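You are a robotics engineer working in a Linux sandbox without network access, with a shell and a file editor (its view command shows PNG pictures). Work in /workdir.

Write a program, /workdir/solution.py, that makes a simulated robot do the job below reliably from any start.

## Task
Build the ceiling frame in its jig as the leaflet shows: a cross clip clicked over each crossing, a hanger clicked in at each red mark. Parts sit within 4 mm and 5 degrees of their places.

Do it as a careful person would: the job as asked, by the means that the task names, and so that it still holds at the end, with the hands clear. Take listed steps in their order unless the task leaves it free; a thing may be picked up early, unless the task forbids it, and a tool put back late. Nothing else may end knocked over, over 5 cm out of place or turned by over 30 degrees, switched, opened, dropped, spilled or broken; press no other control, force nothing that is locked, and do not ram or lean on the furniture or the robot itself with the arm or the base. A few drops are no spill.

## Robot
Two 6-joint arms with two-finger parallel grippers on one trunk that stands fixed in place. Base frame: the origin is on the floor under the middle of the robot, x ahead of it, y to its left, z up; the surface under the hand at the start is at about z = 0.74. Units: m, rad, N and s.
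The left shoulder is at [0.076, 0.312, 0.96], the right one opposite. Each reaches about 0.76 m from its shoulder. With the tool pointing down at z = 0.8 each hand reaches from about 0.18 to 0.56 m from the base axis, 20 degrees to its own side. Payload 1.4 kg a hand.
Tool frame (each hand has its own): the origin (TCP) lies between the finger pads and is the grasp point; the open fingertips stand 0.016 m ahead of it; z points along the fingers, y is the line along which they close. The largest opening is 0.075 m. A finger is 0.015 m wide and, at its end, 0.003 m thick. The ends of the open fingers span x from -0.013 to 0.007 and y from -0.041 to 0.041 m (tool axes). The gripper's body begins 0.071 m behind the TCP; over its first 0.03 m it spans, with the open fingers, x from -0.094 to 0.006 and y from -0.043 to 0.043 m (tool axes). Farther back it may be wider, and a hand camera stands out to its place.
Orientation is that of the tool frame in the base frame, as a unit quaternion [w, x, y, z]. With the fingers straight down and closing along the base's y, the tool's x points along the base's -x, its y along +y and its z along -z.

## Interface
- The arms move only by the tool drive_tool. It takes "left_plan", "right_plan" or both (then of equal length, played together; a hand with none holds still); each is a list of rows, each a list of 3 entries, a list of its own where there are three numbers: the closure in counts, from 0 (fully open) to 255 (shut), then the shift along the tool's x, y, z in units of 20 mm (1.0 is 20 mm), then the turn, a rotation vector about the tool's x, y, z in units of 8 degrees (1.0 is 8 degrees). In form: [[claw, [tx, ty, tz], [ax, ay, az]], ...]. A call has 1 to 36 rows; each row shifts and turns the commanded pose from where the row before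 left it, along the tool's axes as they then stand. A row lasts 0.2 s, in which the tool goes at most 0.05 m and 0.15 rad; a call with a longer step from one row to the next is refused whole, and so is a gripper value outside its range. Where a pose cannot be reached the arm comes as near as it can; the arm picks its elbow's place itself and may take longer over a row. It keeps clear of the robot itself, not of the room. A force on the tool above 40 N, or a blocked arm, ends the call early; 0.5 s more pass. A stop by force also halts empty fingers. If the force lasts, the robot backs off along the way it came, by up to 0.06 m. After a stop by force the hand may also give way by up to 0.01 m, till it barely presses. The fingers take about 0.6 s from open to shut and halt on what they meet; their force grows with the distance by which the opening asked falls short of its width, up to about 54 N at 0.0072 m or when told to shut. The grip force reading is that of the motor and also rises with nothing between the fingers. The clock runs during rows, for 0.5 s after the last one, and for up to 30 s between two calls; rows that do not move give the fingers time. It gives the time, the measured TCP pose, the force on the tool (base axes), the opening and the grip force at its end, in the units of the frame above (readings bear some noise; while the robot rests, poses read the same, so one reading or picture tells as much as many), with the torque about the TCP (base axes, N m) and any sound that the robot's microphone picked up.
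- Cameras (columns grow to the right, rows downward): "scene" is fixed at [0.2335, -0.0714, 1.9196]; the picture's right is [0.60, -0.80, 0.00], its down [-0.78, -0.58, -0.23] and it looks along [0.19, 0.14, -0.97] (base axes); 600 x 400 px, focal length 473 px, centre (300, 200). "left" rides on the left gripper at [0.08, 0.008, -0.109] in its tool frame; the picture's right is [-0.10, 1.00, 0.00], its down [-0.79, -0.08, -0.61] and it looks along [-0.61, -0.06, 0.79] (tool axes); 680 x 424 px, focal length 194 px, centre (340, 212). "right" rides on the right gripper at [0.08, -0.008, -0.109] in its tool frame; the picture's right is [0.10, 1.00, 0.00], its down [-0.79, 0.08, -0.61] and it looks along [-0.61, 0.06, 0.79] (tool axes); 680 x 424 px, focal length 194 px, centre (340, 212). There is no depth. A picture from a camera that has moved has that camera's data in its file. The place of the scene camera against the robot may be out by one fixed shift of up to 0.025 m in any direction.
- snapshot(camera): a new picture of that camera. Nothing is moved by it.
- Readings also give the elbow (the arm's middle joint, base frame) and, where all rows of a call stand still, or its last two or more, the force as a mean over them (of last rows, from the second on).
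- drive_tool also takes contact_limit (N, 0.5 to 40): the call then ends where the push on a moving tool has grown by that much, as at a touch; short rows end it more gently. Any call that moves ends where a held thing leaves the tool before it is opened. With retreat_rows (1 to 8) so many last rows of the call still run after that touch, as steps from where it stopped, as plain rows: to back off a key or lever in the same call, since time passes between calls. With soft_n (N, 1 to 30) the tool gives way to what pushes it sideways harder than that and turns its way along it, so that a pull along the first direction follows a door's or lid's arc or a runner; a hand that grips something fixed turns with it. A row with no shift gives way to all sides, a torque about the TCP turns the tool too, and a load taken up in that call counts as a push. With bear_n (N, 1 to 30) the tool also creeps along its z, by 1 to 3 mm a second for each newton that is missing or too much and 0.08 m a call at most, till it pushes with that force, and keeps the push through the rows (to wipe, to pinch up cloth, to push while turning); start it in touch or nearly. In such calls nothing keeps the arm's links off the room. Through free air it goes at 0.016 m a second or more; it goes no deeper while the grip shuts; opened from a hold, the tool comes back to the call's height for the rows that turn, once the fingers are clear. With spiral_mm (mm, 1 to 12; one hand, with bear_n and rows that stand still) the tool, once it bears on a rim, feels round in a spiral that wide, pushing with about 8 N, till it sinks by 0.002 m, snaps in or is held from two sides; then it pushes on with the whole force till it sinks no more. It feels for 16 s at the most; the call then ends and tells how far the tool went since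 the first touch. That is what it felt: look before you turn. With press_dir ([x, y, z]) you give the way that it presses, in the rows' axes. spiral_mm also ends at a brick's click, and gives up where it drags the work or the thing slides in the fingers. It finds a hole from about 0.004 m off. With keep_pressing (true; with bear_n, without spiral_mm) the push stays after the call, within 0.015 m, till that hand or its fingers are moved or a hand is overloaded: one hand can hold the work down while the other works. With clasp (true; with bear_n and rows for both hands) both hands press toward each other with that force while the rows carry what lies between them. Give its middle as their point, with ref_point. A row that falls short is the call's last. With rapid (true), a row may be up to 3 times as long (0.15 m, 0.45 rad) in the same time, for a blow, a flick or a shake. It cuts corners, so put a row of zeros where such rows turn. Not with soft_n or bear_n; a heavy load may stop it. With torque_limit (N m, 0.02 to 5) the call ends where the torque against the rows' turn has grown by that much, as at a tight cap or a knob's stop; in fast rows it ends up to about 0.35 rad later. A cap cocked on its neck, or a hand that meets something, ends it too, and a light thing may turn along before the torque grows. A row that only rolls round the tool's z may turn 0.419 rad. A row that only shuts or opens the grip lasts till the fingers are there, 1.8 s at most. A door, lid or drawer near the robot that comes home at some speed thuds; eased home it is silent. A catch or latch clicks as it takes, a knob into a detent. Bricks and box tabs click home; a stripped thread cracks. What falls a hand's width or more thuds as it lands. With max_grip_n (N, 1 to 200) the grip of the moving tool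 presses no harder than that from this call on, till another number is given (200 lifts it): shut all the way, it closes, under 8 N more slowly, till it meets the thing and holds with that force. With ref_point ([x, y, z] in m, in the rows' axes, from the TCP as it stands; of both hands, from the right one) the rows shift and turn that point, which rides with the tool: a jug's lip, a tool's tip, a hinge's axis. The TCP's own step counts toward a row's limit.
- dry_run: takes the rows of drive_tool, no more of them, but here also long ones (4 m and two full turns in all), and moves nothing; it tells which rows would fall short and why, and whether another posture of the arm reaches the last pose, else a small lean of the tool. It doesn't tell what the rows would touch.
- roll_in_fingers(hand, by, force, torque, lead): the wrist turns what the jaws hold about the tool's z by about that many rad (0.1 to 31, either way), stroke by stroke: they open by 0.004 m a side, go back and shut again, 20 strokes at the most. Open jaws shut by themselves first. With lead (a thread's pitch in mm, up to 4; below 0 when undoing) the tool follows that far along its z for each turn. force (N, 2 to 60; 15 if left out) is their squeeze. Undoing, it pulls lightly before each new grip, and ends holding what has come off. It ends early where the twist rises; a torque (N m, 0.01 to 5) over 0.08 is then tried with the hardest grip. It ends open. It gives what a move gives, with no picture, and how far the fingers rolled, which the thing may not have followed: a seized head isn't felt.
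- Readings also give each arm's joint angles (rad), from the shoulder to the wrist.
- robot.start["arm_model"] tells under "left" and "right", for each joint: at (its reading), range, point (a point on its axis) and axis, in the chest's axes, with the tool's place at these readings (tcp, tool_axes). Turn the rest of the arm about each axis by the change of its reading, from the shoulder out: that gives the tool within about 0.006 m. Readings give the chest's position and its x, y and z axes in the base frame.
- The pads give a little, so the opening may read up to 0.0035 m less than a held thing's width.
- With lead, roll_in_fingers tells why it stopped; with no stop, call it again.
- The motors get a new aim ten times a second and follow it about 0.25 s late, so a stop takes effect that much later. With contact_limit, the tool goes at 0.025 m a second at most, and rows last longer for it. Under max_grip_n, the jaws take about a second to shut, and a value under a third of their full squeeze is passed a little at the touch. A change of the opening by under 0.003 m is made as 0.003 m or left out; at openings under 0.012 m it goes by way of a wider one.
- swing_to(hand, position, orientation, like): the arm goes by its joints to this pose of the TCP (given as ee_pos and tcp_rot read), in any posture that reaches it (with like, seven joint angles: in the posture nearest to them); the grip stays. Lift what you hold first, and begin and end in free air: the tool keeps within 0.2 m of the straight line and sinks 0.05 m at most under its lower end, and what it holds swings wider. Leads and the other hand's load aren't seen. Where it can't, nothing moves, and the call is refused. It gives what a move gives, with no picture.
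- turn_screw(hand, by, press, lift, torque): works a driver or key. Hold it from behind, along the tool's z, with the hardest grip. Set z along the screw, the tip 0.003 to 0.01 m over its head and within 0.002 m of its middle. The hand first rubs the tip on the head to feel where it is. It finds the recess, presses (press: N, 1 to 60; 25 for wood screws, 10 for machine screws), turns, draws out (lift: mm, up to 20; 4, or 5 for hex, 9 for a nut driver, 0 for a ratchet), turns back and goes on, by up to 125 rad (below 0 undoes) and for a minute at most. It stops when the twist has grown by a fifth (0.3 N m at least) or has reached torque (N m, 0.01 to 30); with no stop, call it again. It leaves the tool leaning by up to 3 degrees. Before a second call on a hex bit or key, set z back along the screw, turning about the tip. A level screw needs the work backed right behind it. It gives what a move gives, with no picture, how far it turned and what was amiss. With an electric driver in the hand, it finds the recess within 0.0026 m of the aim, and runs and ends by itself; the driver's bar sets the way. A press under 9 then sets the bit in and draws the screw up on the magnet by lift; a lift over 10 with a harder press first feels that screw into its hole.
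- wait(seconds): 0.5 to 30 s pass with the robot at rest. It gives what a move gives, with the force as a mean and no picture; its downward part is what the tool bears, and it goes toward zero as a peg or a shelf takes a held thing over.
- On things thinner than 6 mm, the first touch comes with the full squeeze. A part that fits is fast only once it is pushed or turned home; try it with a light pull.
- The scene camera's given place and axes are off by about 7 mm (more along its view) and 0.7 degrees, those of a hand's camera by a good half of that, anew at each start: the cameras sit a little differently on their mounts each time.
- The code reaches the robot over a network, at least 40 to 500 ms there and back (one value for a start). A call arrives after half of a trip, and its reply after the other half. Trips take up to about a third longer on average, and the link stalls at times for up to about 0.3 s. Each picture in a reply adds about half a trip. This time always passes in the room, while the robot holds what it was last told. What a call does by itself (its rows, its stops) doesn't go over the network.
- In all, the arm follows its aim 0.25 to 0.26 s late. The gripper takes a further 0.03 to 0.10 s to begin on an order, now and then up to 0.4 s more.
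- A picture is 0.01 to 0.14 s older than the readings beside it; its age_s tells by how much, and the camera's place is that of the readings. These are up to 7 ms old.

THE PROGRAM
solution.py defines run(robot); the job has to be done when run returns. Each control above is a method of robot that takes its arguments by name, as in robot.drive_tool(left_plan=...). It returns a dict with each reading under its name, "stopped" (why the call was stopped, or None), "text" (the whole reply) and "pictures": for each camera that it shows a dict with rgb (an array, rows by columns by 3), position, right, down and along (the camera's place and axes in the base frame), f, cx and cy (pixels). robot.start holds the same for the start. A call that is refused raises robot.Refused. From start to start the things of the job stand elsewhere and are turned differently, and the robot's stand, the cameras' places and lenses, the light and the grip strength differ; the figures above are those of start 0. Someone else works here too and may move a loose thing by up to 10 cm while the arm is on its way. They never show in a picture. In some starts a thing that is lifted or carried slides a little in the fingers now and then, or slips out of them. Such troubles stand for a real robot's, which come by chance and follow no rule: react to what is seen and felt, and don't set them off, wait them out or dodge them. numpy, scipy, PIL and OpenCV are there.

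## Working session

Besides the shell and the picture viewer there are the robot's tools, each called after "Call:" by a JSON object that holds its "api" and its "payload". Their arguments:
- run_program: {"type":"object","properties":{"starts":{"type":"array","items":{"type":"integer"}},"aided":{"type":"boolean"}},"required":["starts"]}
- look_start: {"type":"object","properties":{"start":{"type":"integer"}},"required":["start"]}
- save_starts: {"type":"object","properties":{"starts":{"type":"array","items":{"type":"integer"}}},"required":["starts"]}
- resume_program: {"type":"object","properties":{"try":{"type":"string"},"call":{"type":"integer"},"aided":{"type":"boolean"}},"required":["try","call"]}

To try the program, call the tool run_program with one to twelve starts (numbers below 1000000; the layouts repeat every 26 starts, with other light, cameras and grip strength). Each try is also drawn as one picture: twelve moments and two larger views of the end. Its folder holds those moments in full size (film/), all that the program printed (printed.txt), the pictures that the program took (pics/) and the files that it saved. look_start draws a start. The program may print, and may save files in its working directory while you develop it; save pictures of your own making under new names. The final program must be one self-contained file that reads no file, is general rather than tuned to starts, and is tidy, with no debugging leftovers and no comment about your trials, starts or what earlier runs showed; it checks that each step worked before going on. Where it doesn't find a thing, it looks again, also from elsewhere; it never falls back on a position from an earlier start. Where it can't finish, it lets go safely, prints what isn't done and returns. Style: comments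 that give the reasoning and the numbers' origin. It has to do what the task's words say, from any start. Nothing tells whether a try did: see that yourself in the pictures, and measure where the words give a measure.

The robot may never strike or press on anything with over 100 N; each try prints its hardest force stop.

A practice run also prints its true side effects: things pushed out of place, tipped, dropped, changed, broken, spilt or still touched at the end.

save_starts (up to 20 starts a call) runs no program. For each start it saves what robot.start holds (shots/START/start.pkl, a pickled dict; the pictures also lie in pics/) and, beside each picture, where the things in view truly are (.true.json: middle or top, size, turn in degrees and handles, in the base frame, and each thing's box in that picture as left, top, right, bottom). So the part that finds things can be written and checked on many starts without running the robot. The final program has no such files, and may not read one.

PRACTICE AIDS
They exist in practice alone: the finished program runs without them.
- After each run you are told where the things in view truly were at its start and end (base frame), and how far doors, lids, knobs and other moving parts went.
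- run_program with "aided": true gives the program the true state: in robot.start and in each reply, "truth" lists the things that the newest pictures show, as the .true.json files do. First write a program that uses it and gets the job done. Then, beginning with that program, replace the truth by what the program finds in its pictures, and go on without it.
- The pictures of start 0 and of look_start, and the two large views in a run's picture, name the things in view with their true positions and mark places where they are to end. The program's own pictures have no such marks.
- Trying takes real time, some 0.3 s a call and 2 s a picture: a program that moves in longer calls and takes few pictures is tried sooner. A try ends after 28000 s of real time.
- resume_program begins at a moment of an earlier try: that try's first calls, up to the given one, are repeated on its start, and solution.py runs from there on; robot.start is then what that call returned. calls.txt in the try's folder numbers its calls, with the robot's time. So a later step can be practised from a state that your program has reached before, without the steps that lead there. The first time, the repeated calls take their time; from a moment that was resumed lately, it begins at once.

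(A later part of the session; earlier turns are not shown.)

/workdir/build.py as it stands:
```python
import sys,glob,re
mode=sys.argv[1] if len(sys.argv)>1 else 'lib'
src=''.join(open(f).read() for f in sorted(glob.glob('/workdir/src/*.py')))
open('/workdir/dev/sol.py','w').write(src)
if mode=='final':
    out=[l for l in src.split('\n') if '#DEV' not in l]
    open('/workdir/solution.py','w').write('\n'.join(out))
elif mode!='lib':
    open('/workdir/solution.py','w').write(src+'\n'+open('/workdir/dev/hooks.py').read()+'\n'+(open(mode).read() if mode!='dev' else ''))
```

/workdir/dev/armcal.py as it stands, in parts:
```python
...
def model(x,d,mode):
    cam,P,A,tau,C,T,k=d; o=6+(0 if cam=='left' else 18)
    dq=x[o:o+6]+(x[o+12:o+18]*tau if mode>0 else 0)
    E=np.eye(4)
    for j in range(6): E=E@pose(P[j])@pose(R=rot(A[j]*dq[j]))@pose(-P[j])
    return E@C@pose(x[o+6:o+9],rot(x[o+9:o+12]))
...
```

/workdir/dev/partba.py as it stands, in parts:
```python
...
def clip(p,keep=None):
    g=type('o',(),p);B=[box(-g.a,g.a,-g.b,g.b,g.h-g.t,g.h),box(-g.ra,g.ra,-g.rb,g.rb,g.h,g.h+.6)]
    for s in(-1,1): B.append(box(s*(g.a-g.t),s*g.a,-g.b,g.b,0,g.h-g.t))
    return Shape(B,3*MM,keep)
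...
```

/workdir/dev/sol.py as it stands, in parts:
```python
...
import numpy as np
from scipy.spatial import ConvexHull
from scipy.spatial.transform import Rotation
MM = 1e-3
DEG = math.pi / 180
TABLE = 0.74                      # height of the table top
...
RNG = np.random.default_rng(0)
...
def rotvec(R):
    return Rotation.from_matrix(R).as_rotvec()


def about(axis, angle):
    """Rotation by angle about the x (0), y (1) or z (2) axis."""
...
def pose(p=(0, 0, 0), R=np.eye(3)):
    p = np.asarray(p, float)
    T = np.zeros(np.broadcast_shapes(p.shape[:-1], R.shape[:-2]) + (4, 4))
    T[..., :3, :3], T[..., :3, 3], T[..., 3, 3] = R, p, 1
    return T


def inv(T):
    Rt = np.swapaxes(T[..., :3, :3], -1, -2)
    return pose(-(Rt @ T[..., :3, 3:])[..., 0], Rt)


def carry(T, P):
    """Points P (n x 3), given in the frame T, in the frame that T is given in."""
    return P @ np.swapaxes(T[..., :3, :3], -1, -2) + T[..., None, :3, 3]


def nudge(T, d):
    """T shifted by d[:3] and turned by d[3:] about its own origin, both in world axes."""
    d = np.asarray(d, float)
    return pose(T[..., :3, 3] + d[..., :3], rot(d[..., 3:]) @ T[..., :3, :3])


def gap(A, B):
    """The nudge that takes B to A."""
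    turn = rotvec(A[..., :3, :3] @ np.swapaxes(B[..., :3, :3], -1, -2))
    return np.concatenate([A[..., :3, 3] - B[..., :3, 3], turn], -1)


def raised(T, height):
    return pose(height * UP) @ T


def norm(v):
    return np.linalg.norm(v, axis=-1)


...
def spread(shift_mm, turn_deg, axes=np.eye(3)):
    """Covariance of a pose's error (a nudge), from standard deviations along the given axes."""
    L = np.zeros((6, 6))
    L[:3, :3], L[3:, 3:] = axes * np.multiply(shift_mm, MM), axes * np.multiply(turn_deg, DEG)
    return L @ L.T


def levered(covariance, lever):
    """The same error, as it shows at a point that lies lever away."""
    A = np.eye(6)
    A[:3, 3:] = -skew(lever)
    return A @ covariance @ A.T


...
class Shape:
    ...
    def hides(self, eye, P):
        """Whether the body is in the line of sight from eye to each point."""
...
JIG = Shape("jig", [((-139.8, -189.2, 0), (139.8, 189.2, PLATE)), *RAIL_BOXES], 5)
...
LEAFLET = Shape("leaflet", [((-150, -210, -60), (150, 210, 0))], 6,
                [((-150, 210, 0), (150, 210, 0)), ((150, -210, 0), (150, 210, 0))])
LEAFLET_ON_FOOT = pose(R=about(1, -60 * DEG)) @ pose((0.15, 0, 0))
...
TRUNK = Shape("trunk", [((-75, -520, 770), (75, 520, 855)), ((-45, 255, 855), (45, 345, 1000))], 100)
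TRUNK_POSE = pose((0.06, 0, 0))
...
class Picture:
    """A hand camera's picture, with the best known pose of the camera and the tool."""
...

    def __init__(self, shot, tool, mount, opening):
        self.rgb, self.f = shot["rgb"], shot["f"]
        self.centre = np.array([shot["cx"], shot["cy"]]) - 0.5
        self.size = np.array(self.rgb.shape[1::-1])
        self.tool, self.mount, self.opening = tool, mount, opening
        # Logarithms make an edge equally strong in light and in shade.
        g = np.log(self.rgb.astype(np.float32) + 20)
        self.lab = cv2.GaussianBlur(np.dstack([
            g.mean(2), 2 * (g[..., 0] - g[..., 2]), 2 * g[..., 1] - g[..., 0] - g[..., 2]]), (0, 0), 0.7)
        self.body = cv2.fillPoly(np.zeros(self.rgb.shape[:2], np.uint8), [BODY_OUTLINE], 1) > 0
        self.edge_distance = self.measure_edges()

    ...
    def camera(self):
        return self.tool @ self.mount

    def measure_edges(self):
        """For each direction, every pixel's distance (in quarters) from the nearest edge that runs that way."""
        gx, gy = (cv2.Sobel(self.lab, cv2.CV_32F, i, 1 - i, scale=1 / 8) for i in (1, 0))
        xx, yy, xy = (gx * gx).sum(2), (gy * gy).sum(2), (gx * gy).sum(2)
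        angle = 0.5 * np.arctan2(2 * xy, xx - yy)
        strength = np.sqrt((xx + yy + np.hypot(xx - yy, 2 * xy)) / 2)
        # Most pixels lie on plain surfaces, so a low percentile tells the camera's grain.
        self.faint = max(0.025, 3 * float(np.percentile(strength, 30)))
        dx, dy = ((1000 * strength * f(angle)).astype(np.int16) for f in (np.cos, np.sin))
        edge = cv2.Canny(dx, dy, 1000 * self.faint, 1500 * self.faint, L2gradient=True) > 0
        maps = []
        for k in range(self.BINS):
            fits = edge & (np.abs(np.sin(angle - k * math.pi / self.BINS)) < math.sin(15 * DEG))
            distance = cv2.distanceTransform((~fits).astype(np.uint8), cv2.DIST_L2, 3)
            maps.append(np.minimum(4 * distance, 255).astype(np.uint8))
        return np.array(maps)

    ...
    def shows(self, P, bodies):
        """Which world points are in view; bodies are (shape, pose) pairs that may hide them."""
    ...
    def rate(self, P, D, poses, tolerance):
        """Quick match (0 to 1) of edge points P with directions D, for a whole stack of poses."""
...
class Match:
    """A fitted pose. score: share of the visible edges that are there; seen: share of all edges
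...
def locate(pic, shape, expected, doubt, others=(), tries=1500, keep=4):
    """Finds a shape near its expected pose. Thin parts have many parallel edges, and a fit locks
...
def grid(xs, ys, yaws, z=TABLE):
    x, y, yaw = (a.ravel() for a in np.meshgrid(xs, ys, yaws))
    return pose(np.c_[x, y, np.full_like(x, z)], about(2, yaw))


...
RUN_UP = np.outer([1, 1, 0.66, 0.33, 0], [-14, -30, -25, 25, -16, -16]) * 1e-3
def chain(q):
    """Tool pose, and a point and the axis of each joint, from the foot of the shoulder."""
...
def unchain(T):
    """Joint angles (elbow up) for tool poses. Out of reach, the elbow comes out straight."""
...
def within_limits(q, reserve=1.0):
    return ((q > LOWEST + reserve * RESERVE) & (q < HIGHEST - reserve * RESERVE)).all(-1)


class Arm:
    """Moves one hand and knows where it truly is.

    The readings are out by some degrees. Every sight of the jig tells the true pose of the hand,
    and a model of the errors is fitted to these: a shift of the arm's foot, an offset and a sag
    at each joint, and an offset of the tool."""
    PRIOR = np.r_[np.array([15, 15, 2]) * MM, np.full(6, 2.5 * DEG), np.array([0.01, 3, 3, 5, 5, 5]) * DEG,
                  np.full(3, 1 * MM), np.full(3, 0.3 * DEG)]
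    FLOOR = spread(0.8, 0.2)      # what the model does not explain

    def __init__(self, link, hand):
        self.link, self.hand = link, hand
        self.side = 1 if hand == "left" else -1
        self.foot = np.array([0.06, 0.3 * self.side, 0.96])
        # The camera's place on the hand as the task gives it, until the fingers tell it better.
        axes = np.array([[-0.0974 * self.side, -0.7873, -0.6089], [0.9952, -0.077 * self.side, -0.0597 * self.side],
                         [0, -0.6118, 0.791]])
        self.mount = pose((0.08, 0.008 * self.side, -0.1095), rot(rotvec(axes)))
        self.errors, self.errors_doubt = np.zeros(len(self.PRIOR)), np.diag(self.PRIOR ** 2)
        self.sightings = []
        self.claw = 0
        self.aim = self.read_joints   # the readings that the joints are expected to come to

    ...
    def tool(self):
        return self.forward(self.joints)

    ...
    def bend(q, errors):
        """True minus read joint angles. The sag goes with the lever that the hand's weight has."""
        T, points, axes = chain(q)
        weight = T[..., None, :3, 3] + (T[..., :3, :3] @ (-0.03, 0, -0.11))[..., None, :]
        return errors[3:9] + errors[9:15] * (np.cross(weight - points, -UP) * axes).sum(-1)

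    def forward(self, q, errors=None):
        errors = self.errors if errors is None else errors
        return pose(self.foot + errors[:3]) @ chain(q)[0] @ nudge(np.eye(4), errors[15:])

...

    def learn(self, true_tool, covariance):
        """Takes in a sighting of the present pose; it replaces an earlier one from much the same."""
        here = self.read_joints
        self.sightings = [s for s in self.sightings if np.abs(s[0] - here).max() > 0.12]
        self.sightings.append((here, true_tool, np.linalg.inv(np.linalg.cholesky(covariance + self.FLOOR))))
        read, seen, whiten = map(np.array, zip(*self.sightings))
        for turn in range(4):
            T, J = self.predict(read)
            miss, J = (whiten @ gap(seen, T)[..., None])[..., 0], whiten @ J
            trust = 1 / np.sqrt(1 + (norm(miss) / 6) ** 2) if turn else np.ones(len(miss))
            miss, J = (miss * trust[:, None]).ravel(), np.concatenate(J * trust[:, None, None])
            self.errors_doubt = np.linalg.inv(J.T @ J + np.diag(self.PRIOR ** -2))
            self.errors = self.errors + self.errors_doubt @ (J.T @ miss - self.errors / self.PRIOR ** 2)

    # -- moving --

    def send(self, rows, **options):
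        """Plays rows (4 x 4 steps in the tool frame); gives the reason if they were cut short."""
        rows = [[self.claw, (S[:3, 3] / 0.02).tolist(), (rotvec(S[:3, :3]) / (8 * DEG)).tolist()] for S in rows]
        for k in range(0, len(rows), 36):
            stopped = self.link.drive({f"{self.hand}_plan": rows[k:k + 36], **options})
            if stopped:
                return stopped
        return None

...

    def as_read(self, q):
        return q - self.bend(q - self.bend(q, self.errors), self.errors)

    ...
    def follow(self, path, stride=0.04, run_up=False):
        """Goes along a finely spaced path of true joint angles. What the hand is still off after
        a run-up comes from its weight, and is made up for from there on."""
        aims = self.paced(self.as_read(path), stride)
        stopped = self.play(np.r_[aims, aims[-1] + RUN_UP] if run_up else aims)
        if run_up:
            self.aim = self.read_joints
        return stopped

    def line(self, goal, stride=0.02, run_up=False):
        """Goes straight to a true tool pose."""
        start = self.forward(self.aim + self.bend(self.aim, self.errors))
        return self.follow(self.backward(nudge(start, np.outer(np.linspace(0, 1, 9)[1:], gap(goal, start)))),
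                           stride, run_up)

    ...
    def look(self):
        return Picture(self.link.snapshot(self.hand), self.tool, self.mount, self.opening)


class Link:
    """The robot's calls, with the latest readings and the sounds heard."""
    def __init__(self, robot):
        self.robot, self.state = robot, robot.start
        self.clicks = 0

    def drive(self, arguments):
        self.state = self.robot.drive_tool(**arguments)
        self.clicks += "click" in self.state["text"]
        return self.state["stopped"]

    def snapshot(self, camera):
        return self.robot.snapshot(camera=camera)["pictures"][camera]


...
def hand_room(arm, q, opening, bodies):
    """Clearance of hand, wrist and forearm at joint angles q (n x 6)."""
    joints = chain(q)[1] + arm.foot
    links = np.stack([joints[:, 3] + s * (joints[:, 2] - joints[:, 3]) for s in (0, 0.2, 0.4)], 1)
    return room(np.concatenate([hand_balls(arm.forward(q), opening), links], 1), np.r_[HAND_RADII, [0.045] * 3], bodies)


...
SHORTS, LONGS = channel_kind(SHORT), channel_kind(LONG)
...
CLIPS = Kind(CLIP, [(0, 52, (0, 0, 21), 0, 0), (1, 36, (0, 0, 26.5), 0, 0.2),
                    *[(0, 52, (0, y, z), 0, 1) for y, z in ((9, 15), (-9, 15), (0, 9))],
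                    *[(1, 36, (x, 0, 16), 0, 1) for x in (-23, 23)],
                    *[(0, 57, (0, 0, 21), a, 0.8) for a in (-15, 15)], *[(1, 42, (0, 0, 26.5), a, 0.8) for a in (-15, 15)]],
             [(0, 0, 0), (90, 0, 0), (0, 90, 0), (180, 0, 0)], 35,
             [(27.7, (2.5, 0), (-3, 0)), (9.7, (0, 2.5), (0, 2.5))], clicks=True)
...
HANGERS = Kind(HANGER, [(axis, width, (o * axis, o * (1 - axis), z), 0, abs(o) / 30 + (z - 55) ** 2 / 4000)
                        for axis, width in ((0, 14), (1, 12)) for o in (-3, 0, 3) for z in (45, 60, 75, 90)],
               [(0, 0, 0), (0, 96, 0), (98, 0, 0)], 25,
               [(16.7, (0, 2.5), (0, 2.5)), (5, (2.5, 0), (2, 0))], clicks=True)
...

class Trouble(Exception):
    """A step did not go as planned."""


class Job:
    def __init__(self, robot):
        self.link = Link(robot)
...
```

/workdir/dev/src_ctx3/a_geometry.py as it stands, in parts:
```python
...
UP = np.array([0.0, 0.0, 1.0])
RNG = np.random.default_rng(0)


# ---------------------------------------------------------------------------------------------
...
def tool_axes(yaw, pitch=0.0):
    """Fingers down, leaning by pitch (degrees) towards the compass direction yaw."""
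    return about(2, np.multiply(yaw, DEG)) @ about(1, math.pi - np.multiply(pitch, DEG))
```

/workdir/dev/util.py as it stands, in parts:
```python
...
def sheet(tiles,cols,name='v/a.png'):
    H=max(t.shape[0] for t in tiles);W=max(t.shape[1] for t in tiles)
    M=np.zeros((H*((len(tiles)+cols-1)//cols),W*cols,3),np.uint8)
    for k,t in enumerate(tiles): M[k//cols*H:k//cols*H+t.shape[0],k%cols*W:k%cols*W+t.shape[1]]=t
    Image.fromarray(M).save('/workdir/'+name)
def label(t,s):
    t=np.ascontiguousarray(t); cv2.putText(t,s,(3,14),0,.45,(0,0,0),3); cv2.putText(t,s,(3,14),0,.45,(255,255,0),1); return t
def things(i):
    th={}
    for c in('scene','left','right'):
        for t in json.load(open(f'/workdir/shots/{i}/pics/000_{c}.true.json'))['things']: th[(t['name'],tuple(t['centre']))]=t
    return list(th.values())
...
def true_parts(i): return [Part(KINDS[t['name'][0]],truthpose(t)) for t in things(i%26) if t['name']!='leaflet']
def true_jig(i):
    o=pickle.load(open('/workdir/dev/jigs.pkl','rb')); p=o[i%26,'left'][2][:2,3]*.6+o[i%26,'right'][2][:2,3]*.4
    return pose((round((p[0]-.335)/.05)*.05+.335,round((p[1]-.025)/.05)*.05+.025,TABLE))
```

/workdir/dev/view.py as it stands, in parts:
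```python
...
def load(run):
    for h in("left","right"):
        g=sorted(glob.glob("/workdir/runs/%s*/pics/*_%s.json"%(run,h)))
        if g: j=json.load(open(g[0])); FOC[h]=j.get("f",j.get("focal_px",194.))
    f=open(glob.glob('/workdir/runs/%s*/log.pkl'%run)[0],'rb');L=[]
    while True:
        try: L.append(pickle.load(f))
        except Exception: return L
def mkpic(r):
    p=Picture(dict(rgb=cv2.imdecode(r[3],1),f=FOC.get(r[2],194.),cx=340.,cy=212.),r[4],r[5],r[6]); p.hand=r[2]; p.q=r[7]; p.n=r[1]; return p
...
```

```bash
cd /workdir/dev && cat t_leaf.py; python - <<'E'
from util import *
for i in range(26):
    t=[t for t in things(i) if t['name']=='leaflet']; J=true_jig(i)
    print(i,J[:2,3],[(np.round(np.array(u['centre'])-J[:3,3],3).tolist(),u['size'],u['yaw'],u['tilt']) for u in t])
E
python view.py 014_start3 11r 13r 28r 30r
```

```text
from util import *
from finger import mount
L=pickle.load(open('runs/005_start22/log.pkl','rb'))
tiles=[]
for k in(0,2,13,14):
    tag,cam,o,st=L[k]; T=pose(st[cam+'_ee_pos'],q2R(st[cam+'_tcp_rot'])); pic=Picture(o['pictures'][cam],T,mount(cam),0.0749)
    best=None
    for Ln in(280,290,297,305,315):
      sh=Shape('leaflet',[((-Ln/2,-210,-5),(Ln/2,210,0))],6,[((-Ln/2,210,0),(Ln/2,210,0)),((Ln/2,-210,0),(Ln/2,210,0))])
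      for lean in(20,25,30):
        E=pose((0.708,0.042,0.74),about(2,3*DEG))@pose((-0.0965,0,0),about(1,-(90-lean)*DEG))@pose((Ln/2*MM,0,0))
        m=locate(pic,sh,E,spread(10,2.5),tries=3000)
        if best is None or m.score>best[0].score: best=(m,sh,Ln)
    m,sh,Ln=best; print(k,Ln,m.score,m.seen,'lean',np.degrees(np.arcsin(m.pose[2,2])),carry(m.pose,np.array([[-Ln/2*MM,0,0],[Ln/2*MM,0,0]])).ravel()*1000)
    tiles.append(overlay(pic,[(sh,m.pose)],1.2))
L=pickle.load(open('runs/006_start7/log.pkl','rb')); Ts=pickle.load(open('dev/jig7.pkl','rb'));Tj=pose((0.381,0.174,0.74))
for k in(18,22,2,19):
    tag,cam,o,st=L[k]; pic=Picture(o['pictures'][cam],Tj@inv(Ts[k])@inv(mount(cam)),mount(cam),0.0749);Ln=297;best=None
    sh=Shape('leaflet',[((-Ln/2,-210,-5),(Ln/2,210,0))],6,[((-Ln/2,210,0),(Ln/2,210,0)),((Ln/2,-210,0),(Ln/2,210,0))])
    for lean in(20,25,30):
        E=pose((0.381+.38,0.174-.03,0.74))@pose((-0.0965,0,0),about(1,-(90-lean)*DEG))@pose((Ln/2*MM,0,0))
        m=locate(pic,sh,E,spread((20,20,1),(.2,2,3),lever=E[:3,0]*Ln/2*MM),tries=5000)
        if best is None or m.score>best.score: best=m
    m=best;print(k,Ln,m.score,m.seen,'lean',np.degrees(np.arcsin(m.pose[2,2])),carry(m.pose,np.array([[-Ln/2*MM,0,0],[Ln/2*MM,0,0]])).ravel()*1000)
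    tiles.append(overlay(pic,[(sh,m.pose)],1.2))
sheet(tiles[:2]+tiles[3:7],2)
0 [0.44 0.12] []
1 [0.44 0.08] []
2 [0.44 0.12] []
3 [0.34 0.08] []
4 [0.39 0.03] []
5 [0.44 0.03] []
6 [0.44 0.12] []
7 [0.39 0.18] []
8 [0.44 0.12] []
9 [0.34 0.08] [([0.385, -0.028, 0.133], [0.42, 0.193, 0.265], -90.0, 0)]
10 [0.44 0.12] []
11 [0.44 0.03] []
12 [0.39 0.03] []
13 [ 0.39 -0.03] []
14 [0.39 0.03] []
15 [0.34 0.03] []
16 [0.44 0.12] []
17 [0.39 0.18] []
18 [0.34 0.08] []
19 [0.39 0.08] []
20 [ 0.44 -0.03] []
21 [0.44 0.12] []
22 [0.34 0.08] [([0.373, -0.033, 0.133], [0.42, 0.193, 0.265], -87.0, 0)]
23 [0.39 0.08] []
24 [0.34 0.03] []
25 [0.39 0.08] []Traceback (most recent call last):
  File "/workdir/dev/view.py", line 33, in <module>
    tiles.append(render(L,n,W/(crop[2]-crop[0] if crop else 680),crop,raw))
                 ~~~~~~^^^^^^^^^^^^^^^^^^^^^^^^^^^^^^^^^^^^^^^^^^^^^^^^^^^
  File "/workdir/dev/view.py", line 17, in render
    pic=mkpic([r for r in L if r[0]=='pic' and r[1]==n][0]); o=cv2.resize(pic.rgb,None,fx=scale,fy=scale,interpolation=cv2.INTER_CUBIC); txt=str(n)
              ~~~~~~~~~~~~~~~~~~~~~~~~~~~~~~~~~~~~~~~~~^^^
IndexError: list index out of range
```

```bash
cd /workdir/dev && cat > t_sv.py <<'E'
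from view import *
L=load(sys.argv[1]); P=[r for r in L if r[0]=='pic'][:int(sys.argv[2])]
fits={r[1]:r for r in L if r[0]=='fit' and r[2]=='jig'}
sheet([label(cv2.resize(cv2.imdecode(r[3],1)[::-1,::-1],None,fx=.7,fy=.7,interpolation=cv2.INTER_AREA),'%d %s %.2f %.2f'%(r[1],r[2],fits[r[1]][8],fits[r[1]][9])) for r in P],4)
E
python t_sv.py 014_start3 16
```

```text
(no output)
```

View /workdir/v/a.png

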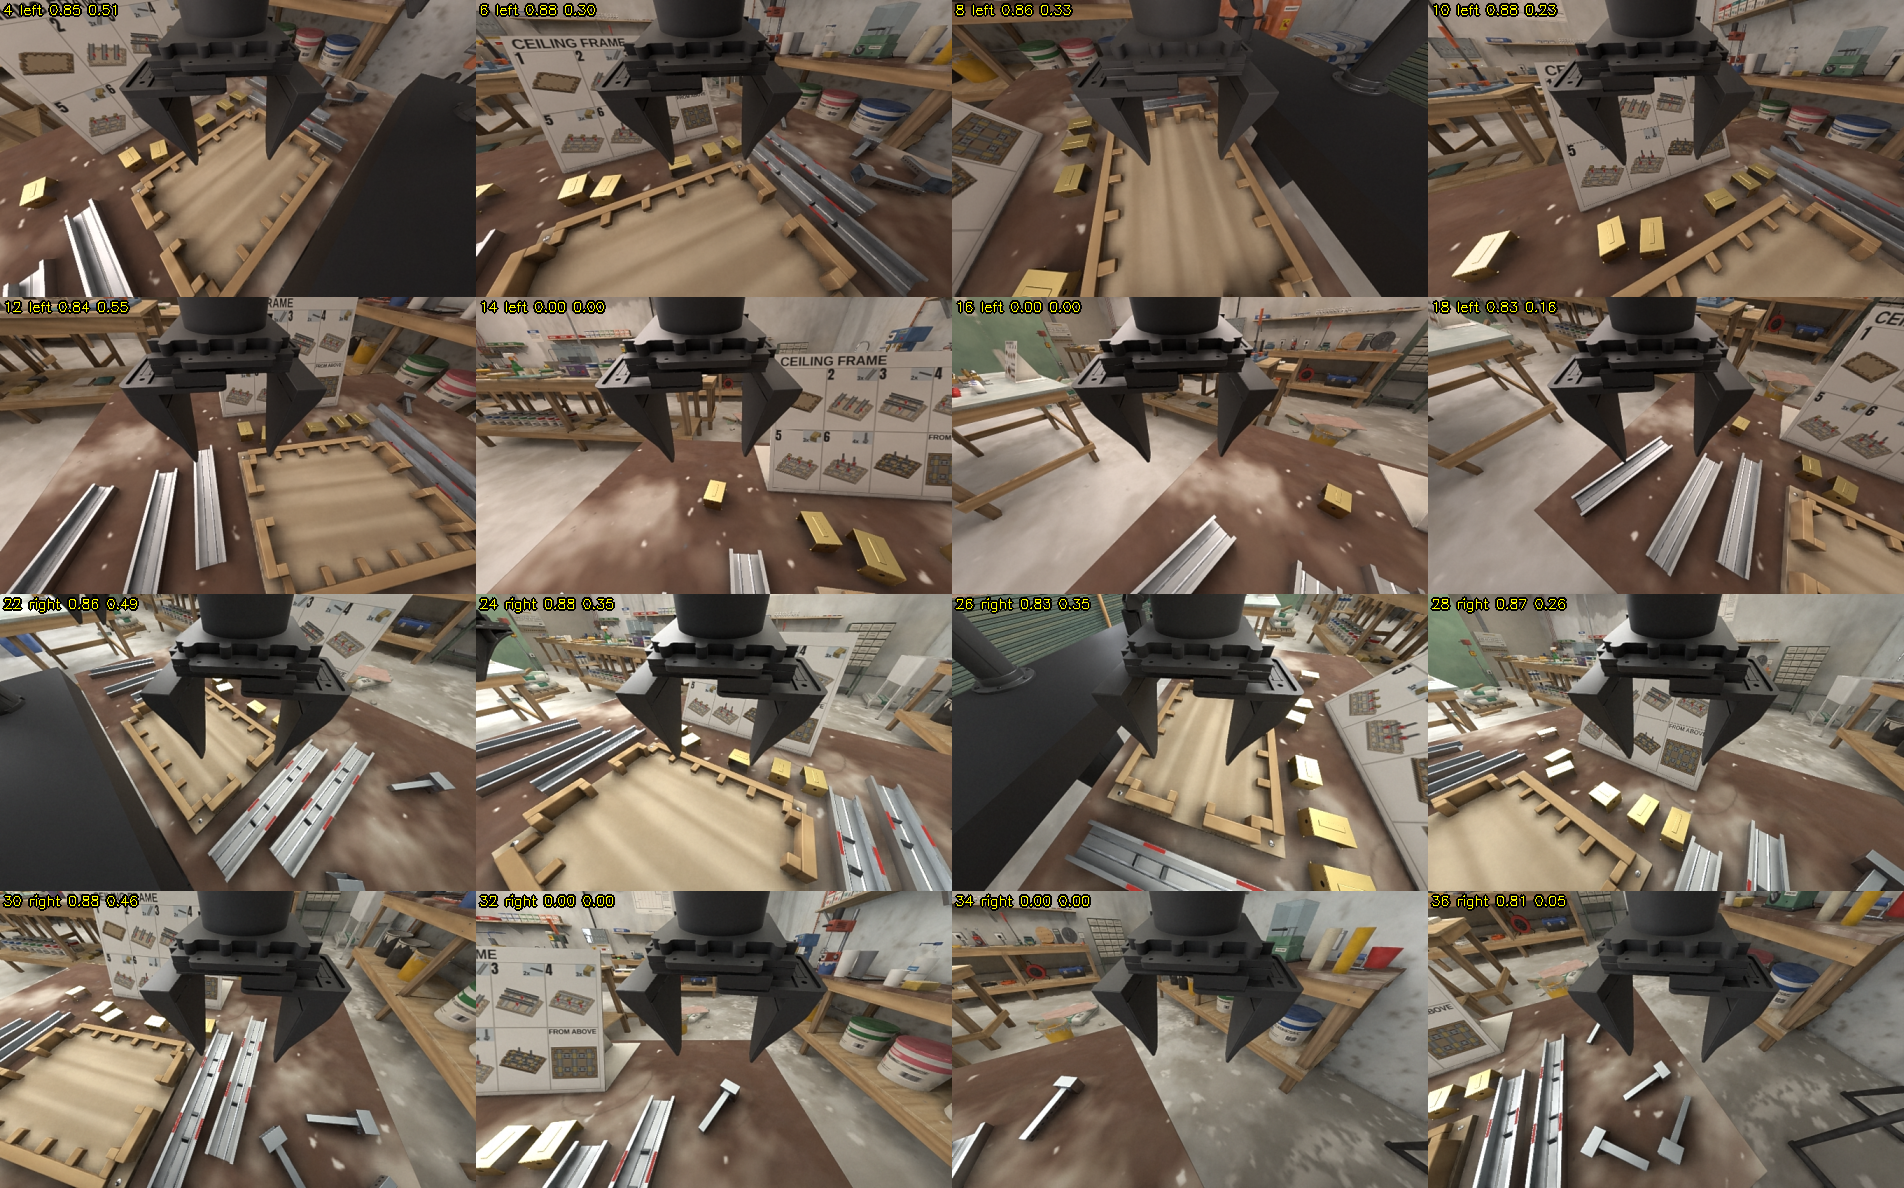

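```bash
cd /workdir && python - <<'E'
p='src/c_vision.py'; s=open(p).read()
s=s.replace('''    def __init__(self, shot, tool, mount, opening):
        self.rgb, self.f = shot["rgb"], shot["f"]
        self.centre = np.array([shot["cx"], shot["cy"]]) - 0.5
        self.size = np.array(self.rgb.shape[1::-1])
        self.tool, self.mount, self.opening = tool, mount, opening
        # Logarithms make an edge equally strong in light and in shade.
        g = np.log(self.rgb.astype(np.float32) + 20)
''','''    def __init__(self, shot, tool, mount, opening, doubt=None):
        rgb, self.f = shot["rgb"], shot["f"]
        self.rgb = rgb  #DEV
        self.centre = np.array([shot["cx"], shot["cy"]]) - 0.5
        self.size = np.array(rgb.shape[1::-1])
        self.tool, self.mount, self.opening, self.tool_doubt = tool, mount, opening, doubt
        # Logarithms make an edge equally strong in light and in shade.
        g = np.log(rgb.astype(np.float32) + 20)
''').replace("np.zeros(self.rgb.shape[:2], np.uint8)","np.zeros(rgb.shape[:2], np.uint8)")
s=s.replace('''    def measure_edges(self):''','''    def doubt(self, T):
        """How uncertain this view of a thing at T is."""
        return levered(self.tool_doubt, T[:3, 3] - self.tool[:3, 3])

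    def measure_edges(self):''')
s=s.replace("self.faint = max(","faint = max(").replace("1000 * self.faint, 1500 * self.faint","1000 * faint, 1500 * faint")
open(p,'w').write(s)
p='src/d_arm.py'; s=open(p).read()
s=s.replace('''        self.sightings = []
''','''        self.sightings = []
        self.trim = np.eye(4)         # what the latest sight of the jig adds to the model, hereabouts
''')
a=s.index('    def forward('); b=s.index('    def learn(')
s=s[:a]+'''    def model(self, q, errors):
        return pose(self.foot + errors[:3]) @ chain(q)[0] @ nudge(np.eye(4), errors[15:])

    def forward(self, q):
        return self.trim @ self.model(q, self.errors)

    def backward(self, T):
        return unchain(pose(-self.foot - self.errors[:3]) @ inv(self.trim) @ T @ inv(nudge(np.eye(4), self.errors[15:])))

    def predict(self, read):
        """True tool poses for joint readings, and how they change with the model's numbers."""
        T, *moved = (self.model(read + self.bend(read, e), e)
                     for e in [self.errors, *(self.errors + 1e-5 * np.eye(len(self.errors)))])
        return T, np.stack([gap(M, T) for M in moved], -1) / 1e-5

    def doubt(self, read):
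        J = self.predict(read)[1]
        return J @ self.errors_doubt @ J.T + self.FLOOR

'''+s[b:]
s=s.replace('''self.errors / self.PRIOR ** 2)
''','''self.errors / self.PRIOR ** 2)
        self.trim = true_tool @ inv(self.predict(here)[0])
''')
a=s.index('    def send('); b=s.index('    def as_read(')
s=s[:a]+'''    def send(self, steps, **options):
        """Plays rows, given as 4 x 4 steps in the tool frame."""
        rows = [[self.claw, (S[:3, 3] / 0.02).tolist(), (rotvec(S[:3, :3]) / (8 * DEG)).tolist()] for S in steps]
        for k in range(0, len(rows), 36):
            stopped = self.link.drive({f"{self.hand}_plan": rows[k:k + 36], **options})
            if stopped:
                self.aim = self.read_joints
                raise Trouble(stopped)

    def play(self, aims):
        """Aims the joints at these readings, one in each row."""
        T = chain(np.array([self.aim, *aims]))[0]
        self.send(inv(T[:-1]) @ T[1:])
        self.aim = aims[-1]

'''+s[b:]
s=s.replace('''        stopped = self.play(np.r_[aims, aims[-1] + RUN_UP] if run_up else aims)
        if run_up:
            self.aim = self.read_joints
        return stopped
''','''        self.play(np.r_[aims, aims[-1] + RUN_UP] if run_up else aims)
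        if run_up:
            self.aim = self.read_joints
''').replace('''        return self.follow(self.backward(nudge(start, np.outer(np.linspace(0, 1, 9)[1:], gap(goal, start)))),
                           stride, run_up)''','''        self.follow(self.backward(nudge(start, np.outer(np.linspace(0, 1, 9)[1:], gap(goal, start)))), stride, run_up)''')
s=s.replace('''        return Picture(self.link.snapshot(self.hand), self.tool, self.mount, self.opening)''',
'''        return Picture(self.link.snapshot(self.hand), self.tool, self.mount, self.opening, self.doubt(self.read_joints))''')
s=s.replace('''class Arm:
''','''class Trouble(Exception):
    """A step did not go as planned."""


class Arm:
''')
s=s.replace('''        self.clicks = 0
''','''        self.snapped = False
''').replace('''        self.clicks += "click" in self.state["text"]
''','''        self.snapped |= "snap" in self.state["text"]
''')
open(p,'w').write(s)
E
cat > src/f_search.py <<'E'


# ---------------------------------------------------------------------------------------------
# Searching for parts whose place is not known: many poses are tried against several pictures.
# ---------------------------------------------------------------------------------------------

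class Ground:
    """A height map of the table and of what is known to lie on it."""
    CELL, CORNER, SIZE = 2 * MM, np.array([0, -1.2]), (600, 1200)

    def __init__(self, bodies):
        self.height = np.full(self.SIZE, TABLE, np.float32)
        boxes = [carry(T, np.stack(np.meshgrid(*box.T), -1).reshape(-1, 3)) for shape, T in bodies for box in shape.boxes]
        for corners in sorted(boxes, key=lambda c: c[:, 2].max()):
            cv2.fillConvexPoly(self.height, cv2.convexHull(self.cells(corners)[:, ::-1].copy()), corners[:, 2].max())

    def cells(self, P):
        return np.rint((P[..., :2] - self.CORNER) / self.CELL).astype(np.int32)

    def under(self, P):
        return self.height[tuple(np.moveaxis(np.clip(self.cells(P), 0, np.subtract(self.SIZE, 1)), -1, 0))]

    def drop(self, shape, poses):
        """Lowers each pose until it touches, and lets it tip for as long as its middle sinks."""
        P = shape.points[::max(1, len(shape.points) // 50)] - shape.middle

        def lowered(T):
            Q = carry(T, P)
            return raised(T, (self.under(Q) - Q[..., 2]).max(1)[:, None])

        poses = lowered(poses @ pose(shape.middle))
        uneven = np.nonzero(np.ptp(self.under(carry(poses, P)), axis=1) > 0)[0]
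        for angle in np.repeat([12, 6, 3, 1.5], 3) * DEG if len(uneven) else ():
            tipped = lowered(nudge(poses[uneven], RNG.normal(size=(len(uneven), 6)) * (0, 0, 0, angle, angle, 0)))
            lower = tipped[:, 2, 3] < poses[uneven, 2, 3]
            poses[uneven[lower]] = tipped[lower]
        return poses @ pose(-shape.middle)


def rate_across(pictures, shape, P, D, poses, tolerance):
    """The mean of each pose's two best ratings, among the pictures that show it from near by."""
    middles = carry(poses, shape.middle[None])[:, 0]
    ratings = np.full((len(pictures) + 2, len(poses)), 0.25)
    for rating, pic in zip(ratings, pictures):
        distance = norm(middles - pic.camera[:3, 3])
        near = np.nonzero(distance < 0.45)[0]
        near = near[pic.shows(middles[near], [])]
        if len(near):
            # Far off, a pixel is coarse, and any pose finds edges: the tolerance shrinks to match.
            for group, scale in ((near[distance[near] < 0.32], 1), (near[distance[near] >= 0.32], 0.7)):
                if len(group):
                    rating[group] = pic.rate(P, D, poses[group], tolerance * scale)
    return np.sort(ratings, 0)[-2:].mean(0)


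def propose(pictures, shape, rest, lo, hi, ground, tipping, count):
    """The likeliest poses of a shape that lies on this rest, with its middle between lo and hi."""
    from_above = ~shape.hides(inv(rest)[:3, 2] * 10, shape.points)
    order = RNG.permutation(np.nonzero(from_above)[0])
    P, D = shape.points[order], shape.directions[order]
    # One pose per 8 x 8 mm, and per turn that moves the part's ends by 10 mm.
    arm = norm((shape.hi - shape.lo) @ np.abs(rest[:2, :3].T)) / 2
    turns = math.pi if abs(rest[2, 2]) > 0.9 else 2 * math.pi
    total = int(np.prod((hi - lo) / (8 * MM)) * turns * max(arm, 0.05) / 0.01)
    poses, ratings = [], []
    for first in range(0, total, 20000):
        u = np.outer(np.arange(first, first + 20000), 1.22074408 ** -np.arange(1.0, 4)) % 1   # an even spread
        T = pose(np.c_[lo + u[:, :2] * (hi - lo), np.full(len(u), TABLE)], about(2, u[:, 2] * turns)) @ rest
        T = ground.drop(shape, T) if tipping else T[ground.under(T[:, :3, 3]) < TABLE + MM]
        rating = rate_across(pictures, shape, P[:30], D[:30], T, 6)
        best = np.argsort(-rating)[:max(200, 3000 * 20000 // total)]
        poses.append(T[best])
        ratings.append(rating[best])
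    poses, rating = np.concatenate(poses), np.concatenate(ratings)
    scatter = np.array([3 * MM, 3 * MM, tipping * 1.5 * MM, *[tipping * 2 * MM / arm] * 2, 3 * MM / arm])
    for keep, tolerance, size in ((1500, 4, 1), (500, 3, 0.5), (200, 3, 0.3)):
        # Each survivor is replaced by the best of its variants, so that no part crowds out another.
        poses = np.repeat(poses[np.argsort(-rating)[:keep]], 8, 0) @ pose(shape.middle)
        poses = nudge(poses, RNG.normal(size=(len(poses), 6)) * scatter * size) @ pose(-shape.middle)
        rating = rate_across(pictures, shape, P[:70], D[:70], poses, tolerance).reshape(-1, 8)
        poses, rating = poses[rating.argmax(1) + 8 * np.arange(len(rating))], rating.max(1)
        rating[~leading(poses, rating, shape, 3)] = 0
    return [(rating[k], poses[k]) for k in np.argsort(-rating * leading(poses, rating, shape, 1))[:count]]


def leading(poses, rating, shape, count):
    """Marks the poses that have fewer than count better ones close by."""
    middles, axes = carry(poses, shape.middle[None])[:, 0], poses[:, :3, 0]
    close = (cdist(middles, middles) < 12 * MM) & (np.abs(axes @ axes.T) > math.cos(15 * DEG))
    return (close & (rating > rating[:, None])).sum(1) < count


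def verify(pictures, shape, T, bodies, tipping):
    """Fits a proposed pose in the three pictures that show it best, and joins the results."""
    P = carry(T, shape.points[::3])
    worth = [pic.shows(P, [(shape, T), *bodies]).mean() / norm(P.mean(0) - pic.camera[:3, 3]) ** 2 for pic in pictures]
    views = [k for k in np.argsort(worth)[-3:] if worth[k] > max(0.8, 0.25 * max(worth))]
    if not views:
        return Match(T)
    doubt = spread((2.5, 2.5, 0.5 + 2 * tipping), (0.3 + 3 * tipping, 0.3 + 3 * tipping, 3))
    matches = [locate(pictures[k], shape, T, doubt + pictures[k].doubt(T), bodies, tries=300, keep=1) for k in views]
    weights = np.array([worth[k] for k in views])
    score = np.average([m.score for m in matches], weights=weights)
    weights *= [m.score ** 4 + 1e-9 for m in matches]
    return Match(nudge(T, np.average([gap(m.pose, T) for m in matches], 0, weights)), score)


def overlaps(shape, T, other, S):
    """Whether one body reaches well into the box around the other."""
    return any((np.abs(carry(inv(A) @ B, b.points) - a.middle) < (a.hi - a.lo) / 2 - 2 * MM).all(1).mean() > 0.08
               for a, A, b, B in ((shape, T, other, S), (other, S, shape, T)))


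def search(pictures, shape, rests, count, lo, hi, bodies, tipping=False):
    """Up to count poses of a shape, with its middle between lo and hi, among the known bodies.
    With tipping, it may also lie on top of them."""
    ground = Ground([(s, T) for s, T in bodies if s is not LEAFLET])
    parts = [(s, T) for s, T in bodies if s not in (JIG, LEAFLET, TRUNK)]
    proposals = [p for rest in rests for p in propose(pictures, shape, rest, lo, hi, ground, tipping, 6 * count + 10)]
    matches = []
    for rating, T in sorted(proposals, key=lambda p: -p[0]):
        if len(matches) < 2 * count + 4 and (tipping or not any(overlaps(shape, T, *part) for part in parts)):
            matches.append(verify(pictures, shape, T, bodies, tipping))
            matches[-1].rating = rating  #DEV
    found = []
    for match in sorted(matches, key=lambda m: -m.score):
        clash = any(overlaps(shape, match.pose, shape, T) for T in found)
        print(f"   {shape.name} {match.rating:.2f} {match.score:.2f} {np.round(match.pose[:3, 3], 3)} {match.pose[2, 2]:.1f} {'x' * clash}")  #DEV
        if len(found) < count and match.score > 0.55 and not clash:
            found.append(match.pose)
    return found


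def find_leaflet(pictures, jig):
    """The leaflet stands behind the jig and faces the robot."""
    places = jig @ grid(np.arange(0.2, 0.4, 0.008), np.arange(-0.12, 0.12, 0.008), np.arange(-9, 10, 1.5) * DEG, 0)
    places = places @ LEAFLET_ON_FOOT
    return places[sum(pic.rate(LEAFLET.points[::3], LEAFLET.directions[::3], places, 4) for pic in pictures).argmax()]
E
sed -i 's/^from scipy.spatial import ConvexHull$/from scipy.spatial import ConvexHull\nfrom scipy.spatial.distance import cdist/' src/a_geometry.py
python build.py && cat > dev/t_det.py <<'E'
from view import *
import sol
def survey_of(run):
    L=load(run); ck=pickle.load(open(sorted(glob.glob('/workdir/runs/%s/ck*.pkl'%run),key=lambda f:int(f.split('ck')[-1][:-4]))[0],'rb'))
    class R: start=pickle.load(open('/workdir/shots/0/start.pkl','rb'))
    arms={}
    for d in ck['arms']:
        a=Arm(Link(R),d['hand']); a.__dict__.update(d); arms[a.hand]=a
    fits={r[1]:r for r in L if r[0]=='fit' and r[2]=='jig'}; pics=[]
    for r in L:
        if r[0]=='pic' and r[1]<=ck['n']:
            p=mkpic(r); a=arms[p.hand]; f=fits.get(r[1])
            if f and f[8]>.62 and f[9]>.15: p.tool=ck['jig']@inv(f[7])@f[3]; p.tool_doubt=spread(1,.3)
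            else: p.tool=a.predict(p.q)[0]; p.tool_doubt=a.doubt(p.q)
            pics.append(p)
    return pics,ck['jig']
if __name__=='__main__':
  for run in sys.argv[1:]:
    pics,J=survey_of(run); start=int(run.split('start')[1]); M=J@inv(true_jig(start)); tp=true_parts(start)
    t0=time.time(); lf=find_leaflet(pics,J); print(run,len(pics),'leaflet',gap(lf@inv(LEAFLET_ON_FOOT),J),'%.1fs'%(time.time()-t0))
    bodies=[(JIG,J),(TRUNK,TRUNK_POSE),(LEAFLET,lf)]
    for kind,n,rests in((LONGS,2,1),(SHORTS,3,1),(CLIPS,6,1),(HANGERS,4,3)):
        t0=time.time(); F=search(pics,kind.shape,kind.rests[:rests],n,J[:2,3]+(-.17,-.75),J[:2,3]+(.45,.75),bodies)
        bodies+=[(kind.shape,T) for T in F]; mid=lambda T:carry(T,kind.shape.middle[None])[0]
        print(kind.shape.name,'%.1fs'%(time.time()-t0),'ERR',[round(min([norm(mid(T)-mid(M@p.pose))*1000 for T in F],default=999)) for p in tp if p.kind is kind])
E
cd dev;  export OMP_NUM_THREADS=1 OPENBLAS_NUM_THREADS=1; python t_det.py 014_start3
```

```text
014_start3 16 leaflet [ 0.3  -0.01  0.   -0.    0.    0.03] 0.3s
   long channel 0.80 0.84 [ 0.43 -0.27  0.74] 1.0 
   long channel 0.82 0.83 [ 0.36 -0.19  0.74] 1.0 
   long channel 0.73 0.77 [ 0.35 -0.19  0.74] 1.0 x
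   long channel 0.71 0.76 [ 0.37 -0.2   0.74] 1.0 x
   long channel 0.67 0.76 [ 0.4  -0.27  0.74] 1.0 x
   long channel 0.70 0.75 [ 0.45 -0.28  0.74] 1.0 x
   long channel 0.70 0.73 [ 0.32 -0.19  0.74] 1.0 x
   long channel 0.67 0.72 [ 0.4  -0.2   0.74] 1.0 
long channel 6.5s ERR [1, 1]
   short channel 0.77 0.85 [0.34 0.42 0.74] 1.0 
   short channel 0.82 0.84 [0.39 0.33 0.74] 1.0 
   short channel 0.71 0.83 [0.33 0.42 0.74] 1.0 x
   short channel 0.67 0.83 [0.33 0.57 0.74] 1.0 
   short channel 0.75 0.81 [0.38 0.33 0.74] 1.0 
   short channel 0.65 0.78 [0.31 0.42 0.74] 1.0 x
   short channel 0.68 0.75 [0.35 0.33 0.74] 1.0 
   short channel 0.70 0.71 [0.36 0.42 0.74] 1.0 
   short channel 0.65 0.48 [ 0.33 -0.23  0.74] 1.0 
   short channel 0.65 0.45 [ 0.35 -0.23  0.74] 1.0 
short channel 4.7s ERR [1, 2, 3]
   clip 0.77 0.82 [0.54 0.21 0.74] 1.0 
   clip 0.77 0.81 [0.52 0.15 0.74] 1.0 
   clip 0.79 0.81 [ 0.53 -0.15  0.74] 1.0 
   clip 0.73 0.81 [0.6  0.38 0.74] 1.0 
   clip 0.80 0.80 [ 0.52 -0.08  0.74] 1.0 
   clip 0.74 0.80 [0.52 0.   0.74] 1.0 
   clip 0.49 0.44 [ 0.33 -0.15  0.74] 1.0 
   clip 0.58 0.42 [0.48 0.   0.74] 1.0 x
   clip 0.49 0.42 [ 0.25 -0.15  0.74] 1.0 
   clip 0.50 0.41 [ 0.53 -0.13  0.74] 1.0 
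   clip 0.50 0.40 [ 0.27 -0.15  0.74] 1.0 
   clip 0.51 0.40 [ 0.46 -0.18  0.74] 1.0 
   clip 0.51 0.32 [ 0.28 -0.15  0.74] 1.0 
   clip 0.56 0.00 [0.7  0.01 0.74] 1.0 
   clip 0.49 0.00 [0.68 0.22 0.74] 1.0 
   clip 0.49 0.00 [0.7  0.05 0.74] 1.0 
clip 2.7s ERR [1, 1, 1, 1, 1, 1]
   hanger 0.58 0.82 [ 0.61 -0.43  0.76] -0.1 
   hanger 0.63 0.80 [ 0.36 -0.51  0.76] -0.1 
   hanger 0.63 0.68 [ 0.36 -0.51  0.76] -0.1 x
   hanger 0.51 0.67 [ 0.61 -0.43  0.76] -0.1 x
   hanger 0.53 0.51 [ 0.19 -0.11  0.76] -0.1 
   hanger 0.50 0.49 [ 0.64 -0.14  0.74] 1.0 
   hanger 0.52 0.46 [ 0.64 -0.14  0.74] 1.0 
   hanger 0.52 0.45 [ 0.45 -0.14  0.76] -0.1 
   hanger 0.53 0.42 [ 0.61 -0.15  0.76] -0.1 
   hanger 0.51 0.39 [ 0.61 -0.03  0.76] -0.1 
   hanger 0.50 0.35 [ 0.47 -0.02  0.76] -0.1 
   hanger 0.51 0.00 [0.66 0.14 0.76] -0.1 
hanger 7.7s ERR [118, 98, 2, 4]
```

```bash
cd /workdir && python - <<'E'
p='src/f_search.py'; s=open(p).read()
a=s.index('    def __init__(self, bodies):'); b=s.index('    def cells(')
s=s[:a]+'''    def __init__(self, bodies):
        self.height = np.full(self.SIZE, TABLE, np.float32)
        for body in bodies:
            self.add(*body)

    def add(self, shape, T):
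        for box in shape.boxes:
            corners = carry(T, np.stack(np.meshgrid(*box.T), -1).reshape(-1, 3))
            outline = cv2.convexHull(self.cells(corners)[:, ::-1].copy())
            top = cv2.fillConvexPoly(np.zeros_like(self.height), outline, corners[:, 2].max())
            self.height = np.maximum(self.height, top)

    def taken(self, shape, T):
        """Whether something else lies where this would lie."""
        P = shape.middle + 0.8 * (shape.points - shape.middle)
        return (self.under(carry(T, P)) > TABLE + MM).mean() > 0.15

'''+s[b:]
a=s.index('def overlaps('); b=s.index('def find_leaflet(')
s=s[:a]+'''def search(pictures, shape, rests, count, lo, hi, bodies, tipping=False):
    """Up to count poses of a shape, with its middle between lo and hi, among the known bodies.
    With tipping, it may also lie on top of them. Real parts score about 0.8, chance about 0.45."""
    ground, found, doubtful = Ground(bodies), [], []

    def accept(match, least):
        if match.score > least and len(found) < count and (tipping or not ground.taken(shape, match.pose)):
            found.append(match.pose)
            ground.add(shape, match.pose)

    proposals = [p for rest in rests for p in propose(pictures, shape, rest, lo, hi, ground, tipping, 40)]
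    for rating, T in sorted(proposals, key=lambda p: -p[0]):
        if len(found) < count and len(doubtful) < 25 and (tipping or not ground.taken(shape, T)):
            doubtful.append(verify(pictures, shape, T, bodies + [(shape, S) for S in found], tipping))
            accept(doubtful[-1], 0.85 if tipping else 0.76)
            log(f"   {shape.name} {rating:.2f} {doubtful[-1].score:.2f} {np.round(T[:3, 3], 3)} {T[2, 2]:.1f}")  #DEV
    for match in sorted(doubtful, key=lambda m: -m.score):
        accept(match, 0.6)
    return found


'''+s[b:]
open(p,'w').write(s)
p='src/a_geometry.py'; s=open(p).read()
s=s.replace("RNG = np.random.default_rng(0)\n","RNG = np.random.default_rng(0)\nlog = print  #DEV\n")
open(p,'w').write(s)
E
python build.py; cd dev; cat > t_cov.py <<'E'
from util import *
class R: start=pickle.load(open('/workdir/shots/0/start.pkl','rb'))
arms=[Arm(Link(R),h) for h in('left','right')]
shot=dict(rgb=np.zeros((424,680,3),np.uint8),f=194.,cx=340.,cy=212.)
base=Picture(shot,np.eye(4),np.eye(4),.075)
import copy
def pic(arm,v):
    azimuth,reach,height,pitch,turn=v
    p=arm.foot+about(2,azimuth*arm.side*DEG)[:,0]*reach; T=pose((p[0],p[1],height),tool_axes((azimuth+turn)*arm.side,pitch))
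    q=copy.copy(base); q.tool=T; q.mount=arm.mount; q.ok=within_limits(arm.backward(T)) and hand_room(arm,arm.backward(T)[None],.075,[(TRUNK,TRUNK_POSE),(LEAFLET,pose((.61,.05,TABLE))@LEAFLET_ON_FOOT)])[0]>.03; return q
P=[];
for i in range(26):
    for p in true_parts(i): P.append(carry(p.pose,p.kind.shape.points[np.linspace(0,len(p.kind.shape.points)-1,12).astype(int)]))
P=np.array(P)
def worth(v):
    out=[]
    for a in arms:
        q=pic(a,v)
        if not q.ok: return None
        s=q.shows(P.reshape(-1,3),[]).reshape(-1,12).mean(1); d=norm(P.mean(1)-q.camera[:3,3]); out.append(s**2*np.clip((.45-d)/.15,0,1))
    return np.array(out)
def value(W):
    s=np.sort(np.concatenate(W),0)[-3:]; return (np.sqrt(s[2])+np.sqrt(s[1])+.3*s[0]).mean(),(s[1]<.4).sum(),(s[2]<.6).sum()
V=[(-40,0.30,0.93,0,0),(-45,0.44,0.90,15,25),(-40,0.34,0.88,0,-60),(-20,0.48,0.92,20,0)]
old=V+[(-5,0.30,0.93,0,0),(10,0.48,0.92,20,0),(40,0.46,0.92,15,0),(35,0.30,0.93,0,0)]
print('old',value([worth(v) for v in old]))
C={v:worth(v) for v in [(a,r,.92,p,t) for a in range(-20,71,15) for r in(.24,.3,.38,.46) for p in(0,15) for t in(-90,-60,-30,0,30,60,90)]}
C={k:w for k,w in C.items() if w is not None}; W=[worth(v) for v in V]
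for n in(4,5):
    S=list(C)[:n]
    for it in range(3*n):
        k=it%n; rest=[C[s] for j,s in enumerate(S) if j!=k]; S[k]=max(C,key=lambda c:value(W+rest+[C[c]])[0])
    print(S,value(W+[C[s] for s in S]))
E
python t_cov.py
```

```text
old (np.float64(1.7023721806962093), np.int64(78), np.int64(54))
[(10, 0.38, 0.92, 0, 60), (10, 0.38, 0.92, 0, 90), (25, 0.38, 0.92, 0, 90), (-20, 0.46, 0.92, 15, 90)] (np.float64(1.9319520719076961), np.int64(28), np.int64(23))
[(-5, 0.46, 0.92, 0, 90), (25, 0.38, 0.92, 0, 60), (25, 0.38, 0.92, 0, 90), (-20, 0.46, 0.92, 0, 90), (10, 0.38, 0.92, 0, 90)] (np.float64(2.0139033326984856), np.int64(12), np.int64(15))/workdir/dev/sol.py:283: RuntimeWarning: overflow encountered in multiply
  maps.append(np.minimum(4 * distance, 255).astype(np.uint8))
```

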